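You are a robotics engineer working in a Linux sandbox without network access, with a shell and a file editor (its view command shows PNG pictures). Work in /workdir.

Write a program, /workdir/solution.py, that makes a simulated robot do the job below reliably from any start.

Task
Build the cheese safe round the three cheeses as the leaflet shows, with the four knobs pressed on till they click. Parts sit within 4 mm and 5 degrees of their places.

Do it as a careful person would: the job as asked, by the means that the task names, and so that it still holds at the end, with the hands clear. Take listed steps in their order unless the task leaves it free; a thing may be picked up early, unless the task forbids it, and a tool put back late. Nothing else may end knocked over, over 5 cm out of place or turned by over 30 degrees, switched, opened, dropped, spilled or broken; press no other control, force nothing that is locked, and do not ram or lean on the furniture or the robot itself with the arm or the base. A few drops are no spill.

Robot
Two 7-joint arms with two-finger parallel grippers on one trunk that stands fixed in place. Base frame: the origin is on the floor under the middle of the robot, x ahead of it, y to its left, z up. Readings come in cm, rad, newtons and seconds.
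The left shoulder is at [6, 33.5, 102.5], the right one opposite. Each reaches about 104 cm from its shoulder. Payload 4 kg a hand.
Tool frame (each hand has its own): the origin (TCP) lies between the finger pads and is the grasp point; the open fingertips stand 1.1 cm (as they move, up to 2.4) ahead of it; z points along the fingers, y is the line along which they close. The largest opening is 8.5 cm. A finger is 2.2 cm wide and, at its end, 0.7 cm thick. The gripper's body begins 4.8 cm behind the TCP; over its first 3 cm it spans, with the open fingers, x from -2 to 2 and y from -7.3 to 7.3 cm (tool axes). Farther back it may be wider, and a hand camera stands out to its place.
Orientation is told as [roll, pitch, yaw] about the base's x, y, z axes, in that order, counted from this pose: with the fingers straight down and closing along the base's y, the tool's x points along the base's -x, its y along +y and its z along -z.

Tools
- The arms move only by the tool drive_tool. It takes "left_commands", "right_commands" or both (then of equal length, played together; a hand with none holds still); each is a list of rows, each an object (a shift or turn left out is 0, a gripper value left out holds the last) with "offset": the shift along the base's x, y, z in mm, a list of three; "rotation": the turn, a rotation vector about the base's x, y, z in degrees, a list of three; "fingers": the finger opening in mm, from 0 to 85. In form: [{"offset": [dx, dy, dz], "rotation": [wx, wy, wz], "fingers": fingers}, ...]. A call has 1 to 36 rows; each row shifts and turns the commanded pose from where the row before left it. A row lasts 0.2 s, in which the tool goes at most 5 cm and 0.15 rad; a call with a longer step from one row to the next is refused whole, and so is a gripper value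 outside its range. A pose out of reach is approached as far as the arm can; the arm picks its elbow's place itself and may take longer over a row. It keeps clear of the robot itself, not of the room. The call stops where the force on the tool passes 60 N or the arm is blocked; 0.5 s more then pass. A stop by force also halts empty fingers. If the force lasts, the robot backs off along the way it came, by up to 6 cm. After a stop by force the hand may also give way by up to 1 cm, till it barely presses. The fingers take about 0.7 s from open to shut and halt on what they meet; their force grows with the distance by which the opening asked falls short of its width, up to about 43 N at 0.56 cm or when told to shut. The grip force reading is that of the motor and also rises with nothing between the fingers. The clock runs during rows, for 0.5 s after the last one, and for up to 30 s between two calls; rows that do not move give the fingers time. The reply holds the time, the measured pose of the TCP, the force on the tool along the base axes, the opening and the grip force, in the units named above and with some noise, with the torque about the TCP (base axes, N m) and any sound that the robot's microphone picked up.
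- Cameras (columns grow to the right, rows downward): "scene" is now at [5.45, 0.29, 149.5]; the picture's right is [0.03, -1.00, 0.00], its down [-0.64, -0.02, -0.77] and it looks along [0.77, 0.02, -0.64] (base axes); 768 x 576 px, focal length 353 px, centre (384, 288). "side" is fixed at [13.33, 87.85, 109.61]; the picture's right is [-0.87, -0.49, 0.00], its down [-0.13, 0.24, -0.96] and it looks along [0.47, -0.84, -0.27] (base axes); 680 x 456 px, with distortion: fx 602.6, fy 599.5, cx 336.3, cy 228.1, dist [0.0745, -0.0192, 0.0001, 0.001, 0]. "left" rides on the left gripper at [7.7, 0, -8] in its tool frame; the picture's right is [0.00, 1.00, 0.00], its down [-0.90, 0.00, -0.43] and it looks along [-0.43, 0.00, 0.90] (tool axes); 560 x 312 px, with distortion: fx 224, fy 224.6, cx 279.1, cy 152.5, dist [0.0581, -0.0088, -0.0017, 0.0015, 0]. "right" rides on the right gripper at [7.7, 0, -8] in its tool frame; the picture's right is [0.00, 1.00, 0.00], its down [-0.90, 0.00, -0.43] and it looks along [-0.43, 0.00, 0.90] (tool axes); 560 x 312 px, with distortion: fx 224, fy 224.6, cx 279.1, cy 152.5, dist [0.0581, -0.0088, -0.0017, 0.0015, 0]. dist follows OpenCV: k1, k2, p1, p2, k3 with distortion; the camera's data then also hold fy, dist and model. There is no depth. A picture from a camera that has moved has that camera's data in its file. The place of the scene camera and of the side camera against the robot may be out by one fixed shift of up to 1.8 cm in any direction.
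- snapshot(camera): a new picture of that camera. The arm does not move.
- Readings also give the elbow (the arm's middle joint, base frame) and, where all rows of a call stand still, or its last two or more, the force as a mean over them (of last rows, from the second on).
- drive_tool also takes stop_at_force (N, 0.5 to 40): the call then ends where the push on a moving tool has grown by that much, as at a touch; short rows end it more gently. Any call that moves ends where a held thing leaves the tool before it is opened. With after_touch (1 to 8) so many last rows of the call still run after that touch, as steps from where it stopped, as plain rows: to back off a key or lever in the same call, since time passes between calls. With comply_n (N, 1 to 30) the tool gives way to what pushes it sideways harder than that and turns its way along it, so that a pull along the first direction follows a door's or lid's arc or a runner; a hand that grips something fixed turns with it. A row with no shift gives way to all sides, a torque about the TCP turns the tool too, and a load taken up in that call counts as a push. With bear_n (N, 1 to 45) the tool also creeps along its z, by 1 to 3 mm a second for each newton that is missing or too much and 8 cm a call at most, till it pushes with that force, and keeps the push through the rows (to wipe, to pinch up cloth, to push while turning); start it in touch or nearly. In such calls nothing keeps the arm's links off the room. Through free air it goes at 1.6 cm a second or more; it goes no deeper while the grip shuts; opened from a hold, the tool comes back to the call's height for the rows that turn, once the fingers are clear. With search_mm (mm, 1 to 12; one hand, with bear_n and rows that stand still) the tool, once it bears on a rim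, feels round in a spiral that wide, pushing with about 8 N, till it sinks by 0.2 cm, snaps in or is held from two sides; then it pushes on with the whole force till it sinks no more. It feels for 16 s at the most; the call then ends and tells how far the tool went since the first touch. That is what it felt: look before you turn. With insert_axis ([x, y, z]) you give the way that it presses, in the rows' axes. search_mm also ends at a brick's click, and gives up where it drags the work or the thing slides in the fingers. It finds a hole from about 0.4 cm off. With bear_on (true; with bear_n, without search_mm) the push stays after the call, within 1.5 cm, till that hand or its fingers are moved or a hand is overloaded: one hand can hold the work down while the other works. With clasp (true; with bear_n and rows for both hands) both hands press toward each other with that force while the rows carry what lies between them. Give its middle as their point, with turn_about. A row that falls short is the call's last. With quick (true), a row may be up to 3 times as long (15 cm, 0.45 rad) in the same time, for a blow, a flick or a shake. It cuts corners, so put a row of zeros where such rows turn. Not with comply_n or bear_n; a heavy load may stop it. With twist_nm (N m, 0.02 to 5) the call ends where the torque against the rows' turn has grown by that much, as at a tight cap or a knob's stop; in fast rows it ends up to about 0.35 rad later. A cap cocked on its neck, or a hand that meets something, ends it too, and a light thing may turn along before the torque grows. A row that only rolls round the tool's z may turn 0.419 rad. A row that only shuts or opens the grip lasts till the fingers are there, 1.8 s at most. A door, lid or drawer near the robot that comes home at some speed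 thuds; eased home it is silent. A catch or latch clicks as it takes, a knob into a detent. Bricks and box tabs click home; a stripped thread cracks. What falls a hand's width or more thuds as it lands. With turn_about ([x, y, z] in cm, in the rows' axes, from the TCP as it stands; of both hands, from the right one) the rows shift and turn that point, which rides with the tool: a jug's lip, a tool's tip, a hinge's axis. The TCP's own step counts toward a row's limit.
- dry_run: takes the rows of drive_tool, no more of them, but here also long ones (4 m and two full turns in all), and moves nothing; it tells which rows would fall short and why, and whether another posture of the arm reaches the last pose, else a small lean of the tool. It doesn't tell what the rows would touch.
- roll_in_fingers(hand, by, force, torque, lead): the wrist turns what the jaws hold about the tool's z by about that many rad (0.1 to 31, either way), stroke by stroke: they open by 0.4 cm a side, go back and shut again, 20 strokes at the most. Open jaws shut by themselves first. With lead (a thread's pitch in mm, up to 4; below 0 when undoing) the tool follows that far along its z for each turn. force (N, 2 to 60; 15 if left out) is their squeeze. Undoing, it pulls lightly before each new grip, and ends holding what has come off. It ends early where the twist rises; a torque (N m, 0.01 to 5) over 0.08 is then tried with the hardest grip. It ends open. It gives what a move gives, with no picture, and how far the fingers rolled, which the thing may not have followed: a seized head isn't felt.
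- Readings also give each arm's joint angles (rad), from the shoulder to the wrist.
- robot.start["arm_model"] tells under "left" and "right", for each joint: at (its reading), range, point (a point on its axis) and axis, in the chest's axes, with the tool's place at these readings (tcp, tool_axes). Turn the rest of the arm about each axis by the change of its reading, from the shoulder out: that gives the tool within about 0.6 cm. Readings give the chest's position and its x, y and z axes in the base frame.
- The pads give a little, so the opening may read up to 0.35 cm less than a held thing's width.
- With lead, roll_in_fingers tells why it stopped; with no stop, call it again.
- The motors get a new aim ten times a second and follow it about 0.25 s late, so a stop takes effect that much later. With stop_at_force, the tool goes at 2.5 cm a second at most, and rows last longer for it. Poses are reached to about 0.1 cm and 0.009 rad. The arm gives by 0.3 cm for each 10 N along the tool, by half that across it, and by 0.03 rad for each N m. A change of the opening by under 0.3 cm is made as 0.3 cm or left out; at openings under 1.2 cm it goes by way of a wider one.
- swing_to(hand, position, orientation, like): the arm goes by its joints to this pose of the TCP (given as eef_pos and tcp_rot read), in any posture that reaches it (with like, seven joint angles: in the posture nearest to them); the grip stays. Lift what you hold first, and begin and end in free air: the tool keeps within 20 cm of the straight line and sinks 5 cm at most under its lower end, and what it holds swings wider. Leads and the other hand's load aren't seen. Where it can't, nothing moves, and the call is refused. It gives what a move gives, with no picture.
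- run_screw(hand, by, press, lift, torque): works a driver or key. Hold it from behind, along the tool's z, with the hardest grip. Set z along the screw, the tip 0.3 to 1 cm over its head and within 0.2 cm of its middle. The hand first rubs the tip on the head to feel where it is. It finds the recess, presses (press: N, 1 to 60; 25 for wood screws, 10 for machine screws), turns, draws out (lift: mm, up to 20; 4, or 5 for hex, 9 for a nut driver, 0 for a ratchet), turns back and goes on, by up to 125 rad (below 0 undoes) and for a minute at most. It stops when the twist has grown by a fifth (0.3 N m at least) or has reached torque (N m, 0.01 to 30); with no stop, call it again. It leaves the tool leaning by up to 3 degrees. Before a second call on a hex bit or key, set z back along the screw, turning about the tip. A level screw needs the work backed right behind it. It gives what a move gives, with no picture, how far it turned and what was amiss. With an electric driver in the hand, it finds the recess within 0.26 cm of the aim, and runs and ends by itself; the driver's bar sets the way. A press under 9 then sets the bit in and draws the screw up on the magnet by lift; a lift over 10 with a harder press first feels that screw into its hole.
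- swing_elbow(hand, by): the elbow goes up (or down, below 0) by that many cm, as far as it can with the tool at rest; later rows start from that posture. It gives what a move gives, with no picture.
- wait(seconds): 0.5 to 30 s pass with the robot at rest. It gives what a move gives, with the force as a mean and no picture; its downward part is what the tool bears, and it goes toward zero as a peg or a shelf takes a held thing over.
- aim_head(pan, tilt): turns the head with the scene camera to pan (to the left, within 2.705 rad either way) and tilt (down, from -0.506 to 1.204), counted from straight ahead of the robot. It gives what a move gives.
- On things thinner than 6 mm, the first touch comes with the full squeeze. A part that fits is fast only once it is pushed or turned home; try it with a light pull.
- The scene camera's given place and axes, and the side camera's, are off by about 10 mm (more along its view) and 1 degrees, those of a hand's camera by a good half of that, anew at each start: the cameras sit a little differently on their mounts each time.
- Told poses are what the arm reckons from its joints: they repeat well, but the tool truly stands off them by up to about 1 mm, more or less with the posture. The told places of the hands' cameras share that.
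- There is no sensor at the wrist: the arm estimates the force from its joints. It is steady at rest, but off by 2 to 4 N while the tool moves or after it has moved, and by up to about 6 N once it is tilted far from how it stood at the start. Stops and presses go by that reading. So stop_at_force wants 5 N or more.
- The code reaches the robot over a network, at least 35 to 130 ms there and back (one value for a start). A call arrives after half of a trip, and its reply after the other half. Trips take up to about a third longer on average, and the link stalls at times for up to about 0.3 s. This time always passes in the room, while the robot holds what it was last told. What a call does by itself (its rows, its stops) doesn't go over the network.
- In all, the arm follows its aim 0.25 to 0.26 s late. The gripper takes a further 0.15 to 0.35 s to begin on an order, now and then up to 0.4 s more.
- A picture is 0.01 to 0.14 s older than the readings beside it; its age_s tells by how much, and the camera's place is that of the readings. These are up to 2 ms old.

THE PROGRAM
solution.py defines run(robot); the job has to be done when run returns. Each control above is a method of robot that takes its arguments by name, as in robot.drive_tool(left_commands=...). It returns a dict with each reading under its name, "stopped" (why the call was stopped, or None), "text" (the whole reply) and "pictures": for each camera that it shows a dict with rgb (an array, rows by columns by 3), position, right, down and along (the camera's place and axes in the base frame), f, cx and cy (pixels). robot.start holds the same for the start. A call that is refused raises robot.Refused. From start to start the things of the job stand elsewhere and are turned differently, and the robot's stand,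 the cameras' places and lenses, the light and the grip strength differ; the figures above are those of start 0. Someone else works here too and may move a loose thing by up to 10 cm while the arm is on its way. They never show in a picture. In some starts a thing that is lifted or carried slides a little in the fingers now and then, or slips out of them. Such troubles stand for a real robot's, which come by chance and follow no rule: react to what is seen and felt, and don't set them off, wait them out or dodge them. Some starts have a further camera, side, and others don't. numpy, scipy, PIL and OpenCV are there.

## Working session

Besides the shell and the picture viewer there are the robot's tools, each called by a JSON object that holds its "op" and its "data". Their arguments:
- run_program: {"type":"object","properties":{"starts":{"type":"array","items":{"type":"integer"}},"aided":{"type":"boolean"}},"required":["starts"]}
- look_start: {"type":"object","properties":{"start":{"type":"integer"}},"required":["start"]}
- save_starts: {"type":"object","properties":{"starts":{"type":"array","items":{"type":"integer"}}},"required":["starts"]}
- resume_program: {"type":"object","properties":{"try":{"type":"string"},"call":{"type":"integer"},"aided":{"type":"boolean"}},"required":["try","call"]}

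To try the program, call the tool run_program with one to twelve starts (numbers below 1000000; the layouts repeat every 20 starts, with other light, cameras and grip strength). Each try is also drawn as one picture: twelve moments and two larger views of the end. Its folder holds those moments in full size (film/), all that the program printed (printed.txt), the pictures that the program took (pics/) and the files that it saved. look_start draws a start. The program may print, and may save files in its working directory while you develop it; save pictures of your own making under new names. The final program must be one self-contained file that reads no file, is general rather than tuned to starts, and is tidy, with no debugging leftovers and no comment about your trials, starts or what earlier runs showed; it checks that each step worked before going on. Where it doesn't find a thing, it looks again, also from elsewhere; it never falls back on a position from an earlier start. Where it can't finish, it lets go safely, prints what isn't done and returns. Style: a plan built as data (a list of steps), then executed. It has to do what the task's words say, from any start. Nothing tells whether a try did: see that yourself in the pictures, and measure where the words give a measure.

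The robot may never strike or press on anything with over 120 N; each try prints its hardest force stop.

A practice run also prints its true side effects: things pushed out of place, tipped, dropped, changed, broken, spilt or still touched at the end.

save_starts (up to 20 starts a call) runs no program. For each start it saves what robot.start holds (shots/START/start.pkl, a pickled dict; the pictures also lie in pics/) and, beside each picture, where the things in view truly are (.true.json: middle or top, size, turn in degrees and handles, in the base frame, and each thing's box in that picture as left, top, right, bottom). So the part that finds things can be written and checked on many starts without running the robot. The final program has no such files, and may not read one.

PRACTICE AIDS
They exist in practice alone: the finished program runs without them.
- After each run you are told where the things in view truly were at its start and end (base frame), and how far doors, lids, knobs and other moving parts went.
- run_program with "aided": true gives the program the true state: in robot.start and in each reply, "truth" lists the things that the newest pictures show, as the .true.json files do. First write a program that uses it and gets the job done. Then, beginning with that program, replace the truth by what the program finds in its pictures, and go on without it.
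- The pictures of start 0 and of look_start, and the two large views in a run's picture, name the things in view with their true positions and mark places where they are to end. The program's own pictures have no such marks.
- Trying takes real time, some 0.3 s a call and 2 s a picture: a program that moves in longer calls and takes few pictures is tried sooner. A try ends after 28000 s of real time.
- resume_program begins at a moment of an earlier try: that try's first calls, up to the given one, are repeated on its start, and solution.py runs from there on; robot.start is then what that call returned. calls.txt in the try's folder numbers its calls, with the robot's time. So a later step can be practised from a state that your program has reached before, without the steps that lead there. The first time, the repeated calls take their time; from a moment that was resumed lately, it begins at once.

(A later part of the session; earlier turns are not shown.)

```bash
cd /workdir/dev; python3 sum.py 050 130
```

```text
## 050_start133 ['elbows 40.43 50.81 calls 849 real 1064'] swings 0 snaps 4
   cheeses cal22.2/0.035 cal22.2/0.022 -0.04,-0.06,0.0(8) -0.00,-0.08,-0.0(1) wax9.5/0.88 0.11,-0.01,0.1(1) wax9.7/-0.51 snap16.5 snap15.3 snap16.2 snap14.7
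## 050_start134 ['elbows 38.91 53.8 calls 910 real 1093'] swings 2 snaps 4
   camembert |  #313 t455 l 51.75000000000001 [40.1, 34.37, 77.14] F [-0.2, -0.7, 0.7] w 5.45 0.1 stopped in row 1 (left hand): the held thing le
   camembert |  #318 t461 l [40.02, 34.34, 94.81] F [0.5, -0.5, 0.3] w 5.15 0.0 {'heard': 'thud'}
   camembert |  TROUBLE Trouble('the left hand lost its part')
   camembert |  SLIP camembert tool (40.05 34.34 94.79 y44.9 t0.2) picked (40.10 34.35 74.40 y-0.0 t0.0)
   cheeses cal10.9/0.026 cal10.9/0.026 0.02,-0.04,0.0(6) 0.03,-0.06,0.3(1) wax9.2/0.84 0.05,0.07,-0.3(2) wax9.3/-0.61 snap15.4 snap14.3 snap14.7 snap16.4
## 050_start135 ['elbows 45.41 40.0 calls 894 real 1061'] swings 0 snaps 4
   gouda block |  p61 held [0.08 0.01 -0.00 | 0.0 -3.1 0.1] 0.70 0.78
   front left knob |  p113 near knob NONE 0.00 0.00 0.00 0.00 0.00
   front right knob |  p125 inspect [-0.42 -0.06 -0.02 | 0.0 0.0 0.0] 0.59
   cheeses cal-11.8/0.020 cal-11.8/0.026 -0.04,0.02,-0.0(7) -0.04,-0.03,0.1(1) wax10.4/0.94 0.06,0.03,0.5(2) wax10.5/0.67 snap13.9 snap16.9 snap15.4 snap15.9
## 050_start138 ['elbows 37.11 47.61 calls 915 real 1130'] swings 0 snaps 4
   back left knob |  p105 near knob [2.30 -0.37 -0.08 | 0.0 0.0 0.0] 0.76 (57.54 -29.39 74.27 y-0.0 t0.0)
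   back right knob |  p111 near knob NONE 0.00 0.00 0.00 0.00 0.00
   cheeses cal0.1/0.028 cal0.0/0.020 0.06,-0.07,0.0(5) 0.02,-0.07,0.2(3) wax10.8/-0.52 0.11,-0.02,-0.1(3) wax10.7/-0.58 snap16.4 snap14.7 snap12.3 snap14.7
## 050_start139 ['elbows 38.0 46.21 calls 907 real 1136'] swings 2 snaps 4
   blue cheese wedge |  p55 twoview [-0.00 0.01 0.01 | 0.0 0.0 -0.0] 0.45 (51.57 30.68 74.41 y0.8 t0.0) last 0.00
   blue cheese wedge |  TROUBLE Trouble('the wedge is not between the fingers')
   blue cheese wedge |  p56 near wedge NONE 0.15 0.14 0.13 0.13 0.12
   cheeses cal1.7/0.018 cal1.6/0.047 -0.01,-0.04,-0.0(5) 0.01,0.04,0.3(1) wax10.5/-0.44 0.10,-0.01,-0.4(3) wax10.6/-0.55 snap13.5 snap16.3 snap17.9 snap15.2
## 050_start140 ['elbows 45.01 44.51 calls 922 real 1085'] swings 2 snaps 4
   back right post |  p33 inspect [0.44 -0.08 -0.06 | 0.0 0.0 10.3] 0.59
   back panel |  p76 twoview [-0.00 -0.01 0.36 | 2.9 -0.2 -0.0] 0.93 (68.54 -28.23 74.84 y-1.8 t2.9) last 0.93
   back left knob |  p109 inspect [0.59 -0.23 -0.01 | 0.0 0.0 -0.0] 0.65
   back left knob |  p110 inspect [0.58 0.01 -0.01 | 0.0 0.0 0.0] 0.65
   cheeses cal-14.5/0.019 cal-14.4/0.046 -0.02,0.03,-0.0(8) -0.02,0.03,0.4(1) wax9.7/-0.38 0.07,0.03,-0.4(1) wax9.7/0.75 snap15.4 snap15.6 snap19.3 snap17.3
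## 050_start142 ['elbows 43.4 45.8 calls 890 real 1050'] swings 0 snaps 4
   door |  p100 side [0.39 -0.02 -0.12 | 0.0 -2.3 0.0] 0.64 0.63 0.63 0.62 0.61 -> [0.00 0.00 -0.00 | -0.0 -2.3 -0.0]
   door |  p100 grooves False [0.00 -0.52 9.11 | -2.6 0.1 -0.1]
   door |  p102 side [0.02 0.02 -0.09 | 0.0 2.2 0.0] 0.66 0.66 0.65 0.65 0.65 -> [-0.00 0.00 0.00 | -0.0 -0.1 -0.0]
   cheeses cal1.5/0.020 cal1.5/0.036 0.05,0.01,0.0(7) -0.03,-0.01,0.4(1) wax9.3/-0.45 0.06,0.11,0.0(3) wax9.4/-0.52 snap12.7 snap15.7 snap18.2 snap17.0
## 050_start144 ['elbows 40.6 47.59 calls 921 real 1167'] swings 0 snaps 4
   back left knob |  p109 inspect [0.16 -0.43 -0.03 | 0.0 0.0 -0.0] 0.51
   cheeses cal1.7/0.028 cal1.6/0.029 -0.00,0.03,0.0(10) -0.04,-0.04,0.2(1) wax9.6/-0.46 0.15,-0.08,-0.1(1) wax9.9/-0.55 snap15.5 snap15.1 snap17.0 snap13.0
## 050_start145 ['elbows 43.8 45.7 calls 897 real 1039'] swings 2 snaps 4
   blue cheese wedge |  p51 twoview [0.00 -0.03 0.11 | 0.0 0.0 0.1] 0.44 (33.97 32.02 74.50 y-9.9 t0.0) last 0.00
   blue cheese wedge |  TROUBLE Trouble('the wedge is not between the fingers')
   blue cheese wedge |  p52 near wedge NONE 0.00 0.00 0.00 0.00 0.00
   door |  p104 side [0.49 -0.04 0.06 | -0.0 -2.7 0.0] 0.62 0.62 0.61 0.61 0.60 -> [0.49 0.00 -0.00 | -0.0 -2.7 0.0]
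   cheeses cal-4.4/0.015 cal-4.3/0.023 0.07,-0.01,-0.0(8) 0.00,-0.04,-0.0(3) wax9.2/1.01 0.10,-0.01,-0.1(2) wax9.4/-0.48 snap16.2 snap17.9 snap17.2 snap15.0
## 050_start147 ['elbows 36.32 46.01 calls 865 real 1069'] swings 1 snaps 4
   cheeses cal-15.1/0.027 cal-15.0/0.036 -0.01,0.09,-0.0(8) -0.04,-0.05,-0.3(2) wax9.3/0.93 0.05,0.08,0.3(1) wax9.4/-0.49 snap13.3 snap14.8 snap14.8 snap15.7
## 050_start156 ['elbows 38.9 49.59 calls 918 real 1128'] swings 0 snaps 4
   blue cheese wedge |  p55 twoview [-0.01 0.03 0.05 | 0.0 0.0 0.3] 0.43 (49.95 32.26 74.52 y-15.8 t0.0) last 0.10
   blue cheese wedge |  TROUBLE Trouble('the wedge is not between the fingers')
   blue cheese wedge |  p56 near wedge NONE 0.00 0.00 0.00 0.00 0.00
   door |  p109 side [0.45 -0.04 -0.06 | -0.0 -1.8 -0.0] 0.61 0.61 0.61 0.61 0.61 -> [0.43 0.00 0.40 | 0.0 -1.9 -0.0]
   cheeses cal-2.0/0.029 cal-2.1/0.029 -0.00,0.03,0.0(4) -0.07,0.01,0.8(1) wax10.2/0.82 0.09,0.06,0.1(3) wax10.5/-0.57 snap15.1 snap15.0 snap16.5 snap15.5
## 050_start157 ['elbows 39.82 49.21 calls 1132 real 1310'] swings 4 snaps 4
   right panel |  p88 safe False (48.91 -9.48 74.00 y-22.1 t0.0) 0.47 0.38 0.36 0.33 0.32 []
   right panel |  p88 grooves False [0.05 0.03 -0.22 | 0.1 0.0 0.1]
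   right panel |  p93 safe False (48.94 -9.44 74.00 y-21.9 t0.0) 0.42 0.39 0.39 0.38 0.38 []
   right panel |  p93 grooves False [-0.05 0.07 -0.06 | 0.2 0.2 -0.2]
   right panel |  p98 safe False (48.94 -9.47 74.00 y-22.1 t0.0) 0.39 0.36 0.35 0.34 0.33 []
   right panel |  p98 grooves False [0.01 0.03 -0.12 | 0.3 0.1 0.1]
   back right knob |  p126 twoview [-0.06 0.00 -0.26 | 0.0 0.0 0.0] 0.41 (32.18 -46.64 74.12 y-0.0 t0.0) last 0.00
   back right knob |  TROUBLE Trouble('the knob is not between the fingers')
   back right knob |  p127 near knob NONE 0.00 0.00 0.00 0.00 0.00
   front right knob |  #935 t1318 r [34.0, -39.02, 88.5] F [0.7, 1.2, -0.3] w 0.0 28.5 stopped in row 3 (right hand): the held thing left the tool; the 
   front right knob |  TROUBLE Trouble('the right hand lost its part')
   front right knob |  SLIP front right knob tool (33.99 -39.02 88.48 y-74.9 t0.3) picked (35.25 -47.32 74.42 y-0.0 t0.0)
   front right knob |  p149 SURVEY [('upright', '(36.89 -38.15 74.48 y-0.0 t0.0)')] []
   front right knob |  p151 twoview [-0.04 -0.01 0.00 | 0.0 0.0 0.0] 0.54 (36.73 -38.13 74.25 y-0.0 t0.0) last 0.54
   front right knob |  #996 t1394 r [36.71, -38.17, 79.09] F [-1.0, 0.2, -1.6] w 0.0 27.9 stopped in row 2 (right hand): the held thing left the tool; t
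   front right knob |  TROUBLE Trouble('the right hand lost its part')
   front right knob |  SLIP front right knob tool (36.70 -38.17 79.10 y179.8 t0.3) picked (36.73 -38.13 74.25 y-0.0 t0.0)
   front right knob |  p158 SURVEY [('upright', '(36.88 -38.18 74.47 y-0.0 t0.0)')] []
   front right knob |  PUTDOWN (33.95 -39.01 74.40 y0.0 t0.0)
   front right knob |  p163 SURVEY [('upright', '(34.05 -38.96 74.44 y-0.0 t0.0)')] []
   cheeses cal-22.1/0.024 cal-22.1/0.027 -0.03,-0.02,0.0(7) 0.07,0.10,-0.1(1) wax9.4/0.87 0.04,0.08,-0.1(3) wax9.5/-0.61 snap15.1 snap15.6 snap14.8 snap19.8
```

```bash
cd /workdir/dev; wc -l src/*.py; cat src/a_geometry.py src/b_shapes.py src/c_parts.py
```

```text
   87 src/a_geometry.py
  141 src/b_shapes.py
  241 src/c_parts.py
  301 src/d_vision.py
  266 src/e_arm.py
  822 src/f_job.py
   87 src/g_plan.py
 1945 total
"""Builds the cheese safe round the three cheeses, as its leaflet shows.

Lengths are in cm and angles in degrees. A pose is a 4 x 4 matrix in the base frame.
"""
import copy
import itertools
from dataclasses import dataclass, replace
from functools import cache

import cv2
import numpy as np
from scipy.spatial import ConvexHull
from scipy.spatial.transform import Rotation


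# ---------------------------------------------------------------- poses

def shift(x=0.0, y=0.0, z=0.0):
    pose = np.eye(4)
    pose[:3, 3] = x, y, z
    return pose


def turn(x=0.0, y=0.0, z=0.0):
    """The pose that turns by this rotation vector."""
    pose = np.eye(4)
    pose[:3, :3] = cv2.Rodrigues(np.radians([x, y, z]))[0]
    return pose


def nudge(six):
    return shift(*six[:3]) @ turn(*six[3:])


def inverse(pose):
    return np.linalg.inv(pose)


def apply(pose, points):
    return np.asarray(points, float) @ pose[:3, :3].T + pose[:3, 3]


def rotation_vector(pose):
    return Rotation.from_matrix(pose[:3, :3]).as_rotvec(degrees=True)


def yaw_of(pose):
    """The direction of a pose's x, read from its y so that a lean about y leaves it alone."""
    return np.degrees(np.arctan2(-pose[0, 1], pose[1, 1]))


def at_level(pose, z):
    return shift(z=z - pose[2, 3]) @ pose


def wrap(angle, period=360):
    return (angle + period / 2) % period - period / 2


def apart(a, b):
    """The level distance between two poses."""
    return np.linalg.norm(a[:2, 3] - b[:2, 3])


def unit(vectors):
    return vectors / (np.linalg.norm(vectors, axis=-1, keepdims=True) + 1e-9)


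def solve(residuals, spread, start=None, rounds=4):
    """Robust least squares, each unknown held to zero by its prior spread.

    The residuals are in units of their own error.
    """
    spread = np.asarray(spread, float)
    free = np.flatnonzero(spread)
    x = np.zeros(len(spread)) if start is None else start.copy()
    now = residuals(x)
    slopes = np.stack([(residuals(x + np.eye(len(x))[k] * 0.01) - now) / 0.01 for k in free], 1)
    prior = np.diag(spread[free] ** -2.0)
    for k in range(rounds):
        scale = max(1.0, 1.5 * np.median(abs(now))) if k == 0 else 1.0
        weighted = slopes.T / (1 + (now / scale) ** 2)
        normal = weighted @ slopes + prior
        x[free] -= np.linalg.solve(normal, weighted @ now + prior @ x[free])
        now = residuals(x)
    return x


# ---------------------------------------------------------------- what the parts look like

def oblong(x, y, centre=(0, 0)):
    return np.array([(x, y), (-x, y), (-x, -y), (x, -y)]) / 2 + centre


def circle(radius, centre=(0, 0), count=24):
    angles = np.linspace(0, 2 * np.pi, count, endpoint=False)
    return radius * np.c_[np.cos(angles), np.sin(angles)] + centre


def rounded(side, radius):
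    arcs = circle(radius, count=16)
    return np.array([corner + arcs[(4 * k + n) % 16]
                     for k, corner in enumerate(oblong(side - 2 * radius, side - 2 * radius))
                     for n in range(5)])


def at_height(outline, z):
    return np.c_[outline, np.full(len(outline), z)]


def along(path, step):
    """Evenly spaced points on a path, off its corners, and the path's direction at each."""
    legs = np.diff(path, axis=0)
    ends = np.r_[0, np.cumsum(np.linalg.norm(legs, axis=1))]
    count = max(1, round(ends[-1] / step))
    places = (np.arange(count) + 0.5) * ends[-1] / count
    leg = np.searchsorted(ends, places) - 1
    return path[leg] + unit(legs[leg]) * (places - ends[leg])[:, None], unit(legs[leg])


class Shape:
    """Convex bodies that hide what lies behind them, with the edges and colours that they show."""

    def __init__(self, step=0.5):
        self.step, self.height = step, 0.0
        self.faces, self.clouds, self.lines, self.patches, self.telltales = [], [], [], [], []

    def body(self, corners):
        self.height = max(self.height, corners[:, 2].max())
        self.faces.append(np.unique(ConvexHull(corners).equations.round(5), axis=0))
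        return self

    def block(self, outline, bottom, top):
        return self.body(np.r_[at_height(outline, bottom), at_height(outline, top)])

    def line(self, a, b, step=None):
        self.lines.append(along(np.array([a, b], float), step or self.step))
        return self

    def polygon(self, corners, step=None):
        for a, b in zip(corners, np.roll(corners, -1, 0)):
            self.line(a, b, step)
        return self

    def curve(self, path, step=None):
        self.lines.append(along(np.r_[path, path[:1]], step or self.step))
        return self

    def uprights(self, outline, bottom, top, step=None):
        for x, y in outline:
            self.line((x, y, bottom), (x, y, top), step)
        return self

    def prism(self, outline, bottom, top):
        self.block(outline, bottom, top).uprights(outline, bottom, top)
        return self.polygon(at_height(outline, top)).polygon(at_height(outline, bottom))

    def turned(self, profile, centre=(0, 0), step=None):
        """A round body from its (radius, height) rings; its edge is its outline as seen."""
        rings = lambda count: np.concatenate([at_height(circle(r, centre, count), z) for r, z in profile])
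        self.clouds.append((rings(36), step or self.step))
        return self.body(rings(12))

    def patch(self, colour, points, present=True):
        """Points where a colour shows, or where it must have ended."""
        self.patches.append((colour, np.asarray(points, float), present))
        return self

    def telltale(self, colour, points):
        """A patch that may be hidden, but where it isn't, tells a true pose from one that looks much like it."""
        self.telltales.append((colour, np.asarray(points, float)))
        return self

    def moved(self, pose):
        """The same shape in another attitude."""
        shape = Shape(self.step)
        shape.faces = [faces @ inverse(pose) for faces in self.faces]
        shape.clouds = [(apply(pose, cloud), step) for cloud, step in self.clouds]
        shape.lines = [(apply(pose, points), directions @ pose[:3, :3].T) for points, directions in self.lines]
        shape.patches = [(colour, apply(pose, points), present) for colour, points, present in self.patches]
        shape.height = max(cloud[:, 2].max() for cloud, _ in shape.clouds)
        return shape

    def edges(self, eye):
        """Points on the edges, and their directions, for an eye in the shape's own frame."""
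        lines = list(self.lines)
        for cloud, step in self.clouds:
            ahead = unit(cloud.mean(0) - eye)
            sideways = np.linalg.svd(ahead[None])[2][1:]
            flat = (cloud - eye) @ sideways.T / ((cloud - eye) @ ahead)[:, None]
            ring = cv2.convexHull(flat.astype(np.float32), returnPoints=False)[:, 0]
            lines.append(along(cloud[np.r_[ring, ring[0]]], step))
        return tuple(np.concatenate(column) for column in zip(*lines))

    def hides(self, eye, points, margin):
        """Which points the bodies, grown by the margin, hide from the eye."""
        hidden = np.zeros(len(points), bool)
        for faces in self.faces:
            height = faces[:, :3] @ eye + faces[:, 3] - margin
            rate = (points - eye) @ faces[:, :3].T
            crossing = -height / np.where(abs(rate) < 1e-9, 1e-9, rate)
            enters = np.where(rate < 0, crossing, 0).max(1)
            leaves = np.where(rate >= 0, crossing, 1).min(1)
            hidden |= enters < np.minimum(leaves, 1)
        return hidden

    def holds(self, points, margin):
        """Whether any of the points lies within the margin of a body."""
        return any(((points @ faces[:, :3].T + faces[:, 3]).max(1) < margin).any() for faces in self.faces)


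class Assembly:
    """Shapes fixed to each other. The last flat one among them lends its colours to a search."""

    def __init__(self, members):
        self.members = members
        shape, pose = max(members, key=lambda member: ("oak" in (p[0] for p in member[0].patches), member[1][2, 3]))
        self.patches = [(colour, apply(pose, points), present) for colour, points, present in shape.patches]

    def edges(self, eye):
        found = [(shape.edges(apply(inverse(pose), eye)), pose) for shape, pose in self.members]
        return (np.concatenate([apply(pose, points) for (points, _), pose in found]),
                np.concatenate([directions @ pose[:3, :3].T for (_, directions), pose in found]))

    def hides(self, eye, points, margin):
        return np.any([shape.hides(apply(inverse(pose), eye), apply(inverse(pose), points), margin)
                       for shape, pose in self.members], 0)


# A part's frame has its origin under its middle and z up. In the safe, x points to the back
# and y to the left, as the robot sees it.

TABLE = 74.0
TRAY = TABLE + 0.4
FLOOR_HEIGHT = 2.6
SOCKETS = oblong(14.4, 14.4)
TENON, POST_TOP, PIN_TIP = 1.7, 11.7, 14.1
PIN = (0.6, 0.6)
ROOF_HOLES = oblong(15.6, 15.6)
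ROOF_THICKNESS = 1.2


def floor_shape():
    outline = rounded(19.0, 0.9)
    shape = Shape(1.5).block(outline, 0, FLOOR_HEIGHT).curve(at_height(outline, FLOOR_HEIGHT))
    for centre in SOCKETS:
        shape.polygon(at_height(oblong(1.26, 1.26, centre), FLOOR_HEIGHT), 0.35)
    shape.patch("dark", at_height(SOCKETS, FLOOR_HEIGHT))
    return shape.patch("oak", at_height(np.r_[circle(7.5, count=4), circle(3.5, count=4)], FLOOR_HEIGHT))


def post_shape():
    """The pin stands toward +x and +y, the grooves face -x and -y."""
    h, g, d = 1.1, 0.34, 0.5
    outline = np.array([(h, h), (-h, h), (-h, g), (-d, g), (-d, -g), (-h, -g), (-h, -h),
                        (-g, -h), (-g, -d), (g, -d), (g, -h), (h, -h)])
    body = oblong(2 * h, 2 * h)
    shape = Shape(0.4).block(body, TENON, POST_TOP).polygon(at_height(outline, POST_TOP))
    shape.uprights([c for c in outline if abs(c).max() == h], TENON, POST_TOP, 0.9)
    shape.polygon(at_height(body, TENON))
    shape.turned([(0.4, POST_TOP), (0.4, PIN_TIP - 0.4), (0.22, PIN_TIP)], PIN, 0.3)
    shape.patch("walnut", at_height([(0.75, -0.75), (-0.75, 0.75), (-0.75, -0.75), (-0.1, -0.1)], POST_TOP))
    return shape.patch("beech", [(*PIN, PIN_TIP - 0.9)])


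def pane_shape(height, colour, depth):
    outline = oblong(0.48, 13.24)
    shape = Shape(0.8).block(outline, 0, height).uprights(outline, height - 6, height)
    shape.polygon(at_height(outline, height))
    for y in (-6.62, 6.62):
        shape.line((-0.2, y, height), (0.2, y, height), 0.08)
    for y in (-6.2, -5.8, 5.8, 6.2):
        shape.telltale(colour, [(0, y, height)])
    shape.patch(colour, [(0, y, height - depth) for y in (-6, -3, 0, 3, 6)])
    return shape.patch(colour, [(0, y, height) for y in (-7.6, 7.6)], present=False)


def face_shape(height):
    """A pane as it shows from the side, with its window of gauze."""
    shape = Shape(0.6).prism(oblong(0.48, 13.24), 0, height)
    for x in (-0.24, 0.24):
        shape.polygon(np.c_[np.full(4, x), oblong(10.44, 7.0, (0, 4.9))])
    return shape


def dome(radius, height, fillet):
    return [(radius - fillet * (1 - np.cos(a)), height - fillet * (1 - np.sin(a)))
            for a in np.linspace(0, np.pi / 2, 5)]


def knob_shape():
    shape = Shape(0.22).turned([(0.92, 0), (1.03, 0.2)] + dome(1.03, 1.95, 0.52))
    shape.curve(at_height(circle(0.47), 0))
    return shape.patch("brass", at_height(circle(0.5, count=5), 1.0))


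def roof_shape():
    outline = rounded(18.2, 0.8)
    shape = Shape(1.2).block(outline, 0, ROOF_THICKNESS).curve(at_height(outline, ROOF_THICKNESS))
    for centre in ROOF_HOLES:
        shape.curve(at_height(circle(0.48, centre), ROOF_THICKNESS), 0.3)
    shape.polygon(at_height(oblong(0.83, 13.6, (-7.2, 0)), ROOF_THICKNESS), 0.7)
    shape.turned([(1.2, 2.1), (1.49, 2.4)] + dome(1.49, 4.2, 0.45), step=0.5)
    shape.patch("oak", at_height(oblong(9, 11), ROOF_THICKNESS))
    return shape.patch("walnut", [(0, 0, 3)])


def camembert_shape():
    shape = Shape(0.4).turned([(2.62, 0), (2.69, 0.1)] + dome(2.69, 2.57, 0.2))
    shape.patch("white", at_height(circle(1.7, count=6), 2.5))
    return shape.patch("white", at_height(circle(3.8, count=8), 2.5), present=False)


def wedge_shape():
    """The tip points to -x."""
    outline = np.array([(-2.59, 0.21), (-2.59, -0.21)] +
                       [(2.59 - 0.23 * s * s, 1.78 * s) for s in np.linspace(-1, 1, 5)])
    shape = Shape(0.35).block(outline, 0, 3.2).uprights(outline[[0, 1, 2, -1]], 0, 3.2, 0.6)
    shape.polygon(at_height(outline, 3.2)).polygon(at_height(outline, 0), 0.6)
    shape.patch("cream", [(-1.3, 0, 3.2), (-0.3, 0, 3.2), (0.7, 0, 3.2), (1.7, 0.7, 3.2), (1.7, -0.7, 3.2)])
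    return shape.patch("cream", at_height(circle(3.8, count=8), 3.2), present=False)


def gouda_shape():
    """The waxed end points to +x."""
    outline = oblong(4.6, 2.8)
    shape = Shape(0.35).block(outline, 0, 2.6).uprights(outline, 0, 2.6, 0.6)
    shape.polygon(at_height(outline, 2.6)).polygon(at_height(outline, 0), 0.6)
    return shape.patch("yellow", at_height(oblong(3, 1.4), 2.6))


def rack_shape():
    """The rack for the posts, the cleats for the panes behind it, and the rim of the tray round both."""
    outline, top = oblong(3.2, 20), 1.35
    shape = Shape(0.8).block(outline, 0, top).polygon(at_height(outline, top))
    for y in (-7.8, -2.6, 2.6, 7.8):
        shape.polygon(at_height(oblong(1.33, 1.33, (0, y)), top), 0.4)
    for centre in itertools.product((6.1, 10.1, 14.1, 18.1), (-4.2, 4.2)):
        shape.block(oblong(2.0, 1.7, centre), 0, 1.8)
    for x, y in ((-9.7, -11.8), (21.1, 11.8)):
        shape.block(oblong(0.6, 24, (x, 0)), 0, 0.8).block(oblong(31, 0.6, (5.7, y)), 0, 0.8)
    return shape.patch("beech", [(0, y, top) for y in (-5.2, 0, 5.2)])


def pad_reach(opening):
    """How far the fingertips stand ahead of the TCP."""
    return np.sqrt(5.7 ** 2 - (opening / 2 - 0.5) ** 2) - 3.35


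def finger_shape(opening):
    """The fingers and their links in the tool's frame, as far as the hand's camera sees them."""
    shape, tip, inner = Shape(), pad_reach(opening), opening / 2
    for side in (1, -1):
        shape.block(oblong(2.2, 1.4, (0, side * (inner + 0.85))), tip - 3.8, tip)
        shape.block(oblong(3.9, 4.6, (0, side * (inner + 2.3))), -9, tip - 3.6)
    return shape


@cache
def hand_points(opening):
    """Points all over the hand, in the tool's frame."""
    tip, inner = pad_reach(opening), opening / 2
    knuckle = np.array([inner + 2.55, tip - 5.1])
    links = [((inner + 0.35, tip - 0.3), (inner + 0.7, tip - 0.9), 0.35, 1.1),
             ((inner + 0.7, tip - 0.9), (inner + 0.7, tip - 3.7), 0.7, 1.1),
             ((inner + 0.8, tip - 3.9), knuckle, 0.6, 1.4),
             (knuckle, (5.5 + 0.08 * opening, -6.4 - 0.27 * opening), 0.6, 1.4),
             ((inner + 0.75, tip - 4.45), (1.3, -7.7), 0.6, 2.0)]
    half = [(x, y, z) for a, b, radius, depth in links for centre in np.linspace(a, b, 6)
            for y, z in circle(radius, centre, 8) for x in np.linspace(-depth, depth, int(depth / 0.3) + 2)]
    for box in (((-5.5, 0, -12), (4, 4.5, -8)), ((6.3, 0, -11.7), (10, 1.3, -8)), ((3, 0, -17), (8, 4.8, -13))):
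        half += itertools.product(*(np.linspace(a, b, int((b - a) / 0.9) + 2) for a, b in zip(*box)))
    wrist = [at_height(circle(4.7), z) for z in np.arange(-13, -32, -1.5)]
    return np.concatenate([half, np.array(half) * (1, -1, 1), *wrist])


LEANS = (0, 5, 10, 15, 20, 25, 30)
SEEN = 0.42     # the least support that counts as a sighting


@dataclass(frozen=True)
class Kind:
    """A kind of part, and how it is handled."""
    name: str
    shape: Shape
    hand: str
    count: int
    period: float           # the turn after which it looks the same from above; 0 if it is round
    yaw_step: float         # of the search
    evidence: float = SEEN  # the support that it takes where it stands; a plain shape needs more
    hold: float = 0.0       # the height at which the pads take it
    bite: float = 0.0       # how far the fingertips reach below that
    width: float = 0.0      # between the pads
    headings: tuple = ()    # where on it the hand's camera may stand
    leans: tuple = LEANS    # how far the hand may raise its camera's side
    pitches: tuple = (0,)   # how far it may lean sideways to reach a thin part
    face: Shape = None      # of a pane, which the camera of the hand that holds it sees edge on only
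    ways: tuple = (0,)      # the turns in which it may be seated
    play: float = 1.8       # how much wider the fingers open round it
    soft: float = 0.0       # if a firm grip would dent it: the force that carries it, in newtons
    stands: float = 0.0     # how far it rises till it is free of what it stands in
    entry: float = 0.0      # the height over its seat at which it meets the safe
    glance: tuple = (0, 0, 7)   # from there: toward the camera, sideways and up, for the last look
    wobble: float = 0.0     # how far it may lean where it stands
    fallen: bool = False    # whether this is how it lies after a fall

    @property
    def doubt(self):
        """How far off a first guess at a standing part may be."""
        return np.array([0.5, 0.5, 0.1, self.wobble, self.wobble, 4 * (self.period > 0)])

    @property
    def reach_over(self):
        """How far the fingertips reach below its top."""
        return self.shape.height - self.hold + self.bite

    def handle(self, pose):
        """The upright frame at the point where the pads take a part that has this pose."""
        return shift(*apply(pose, (0, 0, self.hold))) @ turn(z=yaw_of(pose))

    def sits(self, place, seen):
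        """Whether it is seen on its seat. Only a cheese can stand a little off; the rest fit or don't."""
        off = inverse(self.handle(place)) @ self.handle(seen)
        aside = abs(off[0, 3]) if self.face else np.linalg.norm(off[:2, 3])
        return aside < (0.22 if self.soft else 0.6) and abs(off[2, 3]) < 0.45 and abs(yaw_of(off)) < 3

    def around(self, guess):
        """Poses to fit from. A pane's long edges fit nearly as well anywhere along it."""
        ways = itertools.product((0, 0.3, -0.3, 0.6, -0.6), range(-5, 6)) if self.face else [(0, 0)]
        return [guess @ shift(*way) for way in ways]

    def attitudes(self, about=0.0):
        yaws = np.arange(-self.period / 2, self.period / 2, self.yaw_step)
        return [turn(z=about + yaw) for yaw in yaws] or [np.eye(4)]

    def grip(self, heading, lean):
        """The tool in the part's frame. A leaning hand takes it higher, to keep its tips off the ground."""
        height = self.hold + min(np.sin(np.radians(abs(lean))), self.bite - 0.2)
        return hand_pose((0, 0, height), heading, lean) @ shift(z=self.bite - pad_reach(self.width))


def every(step):
    return tuple(range(0, 360, step))


FLOOR = Kind("floor", floor_shape(), "right", 1, 90, 4)
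POST = Kind("post", post_shape(), "right", 4, 360, 15, hold=10.0, bite=1.5, width=2.2, headings=every(90),
            stands=2.2, entry=TENON, glance=(-1.5, 0, 2.5), wobble=2)
PANEL = Kind("panel", pane_shape(9.8, "ivory", 0.05), "right", 3, 180, 3, evidence=0.6, hold=9.2, bite=0.7, width=0.48,
             headings=(90, 270), pitches=(0, 3, -3, 6, -6, 9, -9), face=face_shape(9.8),
             ways=(0, 180), play=1.2, stands=2.5, entry=10.0, glance=(0, 3.5, 3), wobble=2)
DOOR = replace(PANEL, name="door", shape=pane_shape(13.4, "green", 0.8), face=face_shape(13.4), count=1, hold=12.7,
               bite=0.8, ways=(0,), play=1.8, entry=11.2, glance=(0, 3.5, 2), wobble=4)
KNOB = Kind("knob", knob_shape(), "right", 4, 0, 360, hold=1.1, bite=0.7, width=2.04, headings=every(45),
            ways=every(30), entry=1.2, glance=(-2.5, 0, 1.5))
ROOF = Kind("roof", roof_shape(), "left", 1, 360, 4, hold=3.1, bite=1.1, width=2.98, headings=every(90),
            entry=2.4, glance=(0, 15, 1.5))
CAMEMBERT = Kind("camembert", camembert_shape(), "left", 1, 0, 360, hold=1.7, bite=0.8, width=5.3,
                 headings=every(45), ways=every(30), soft=1.6)
WEDGE = Kind("wedge", wedge_shape(), "left", 1, 360, 10, hold=1.9, bite=1.0, width=5.2, headings=(90, 270),
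             soft=1.2)
GOUDA = Kind("gouda", gouda_shape(), "left", 1, 180, 10, hold=1.7, bite=0.8, width=2.8, headings=(0, 180),
             soft=1.2)
UPTURNED_KNOB = replace(KNOB, shape=KNOB.shape.moved(shift(z=1.95) @ turn(y=180)), hold=1.05, leans=(-30, 0, 42),
                        wobble=8, fallen=True)
LYING_KNOB = replace(UPTURNED_KNOB, shape=KNOB.shape.moved(shift(-0.97, 0, 1.03) @ turn(y=90)), period=360, yaw_step=15,
                     headings=every(90), wobble=0)
RACK = rack_shape()
PARTS = (POST, KNOB, DOOR, PANEL, ROOF, GOUDA, CAMEMBERT, WEDGE)
```

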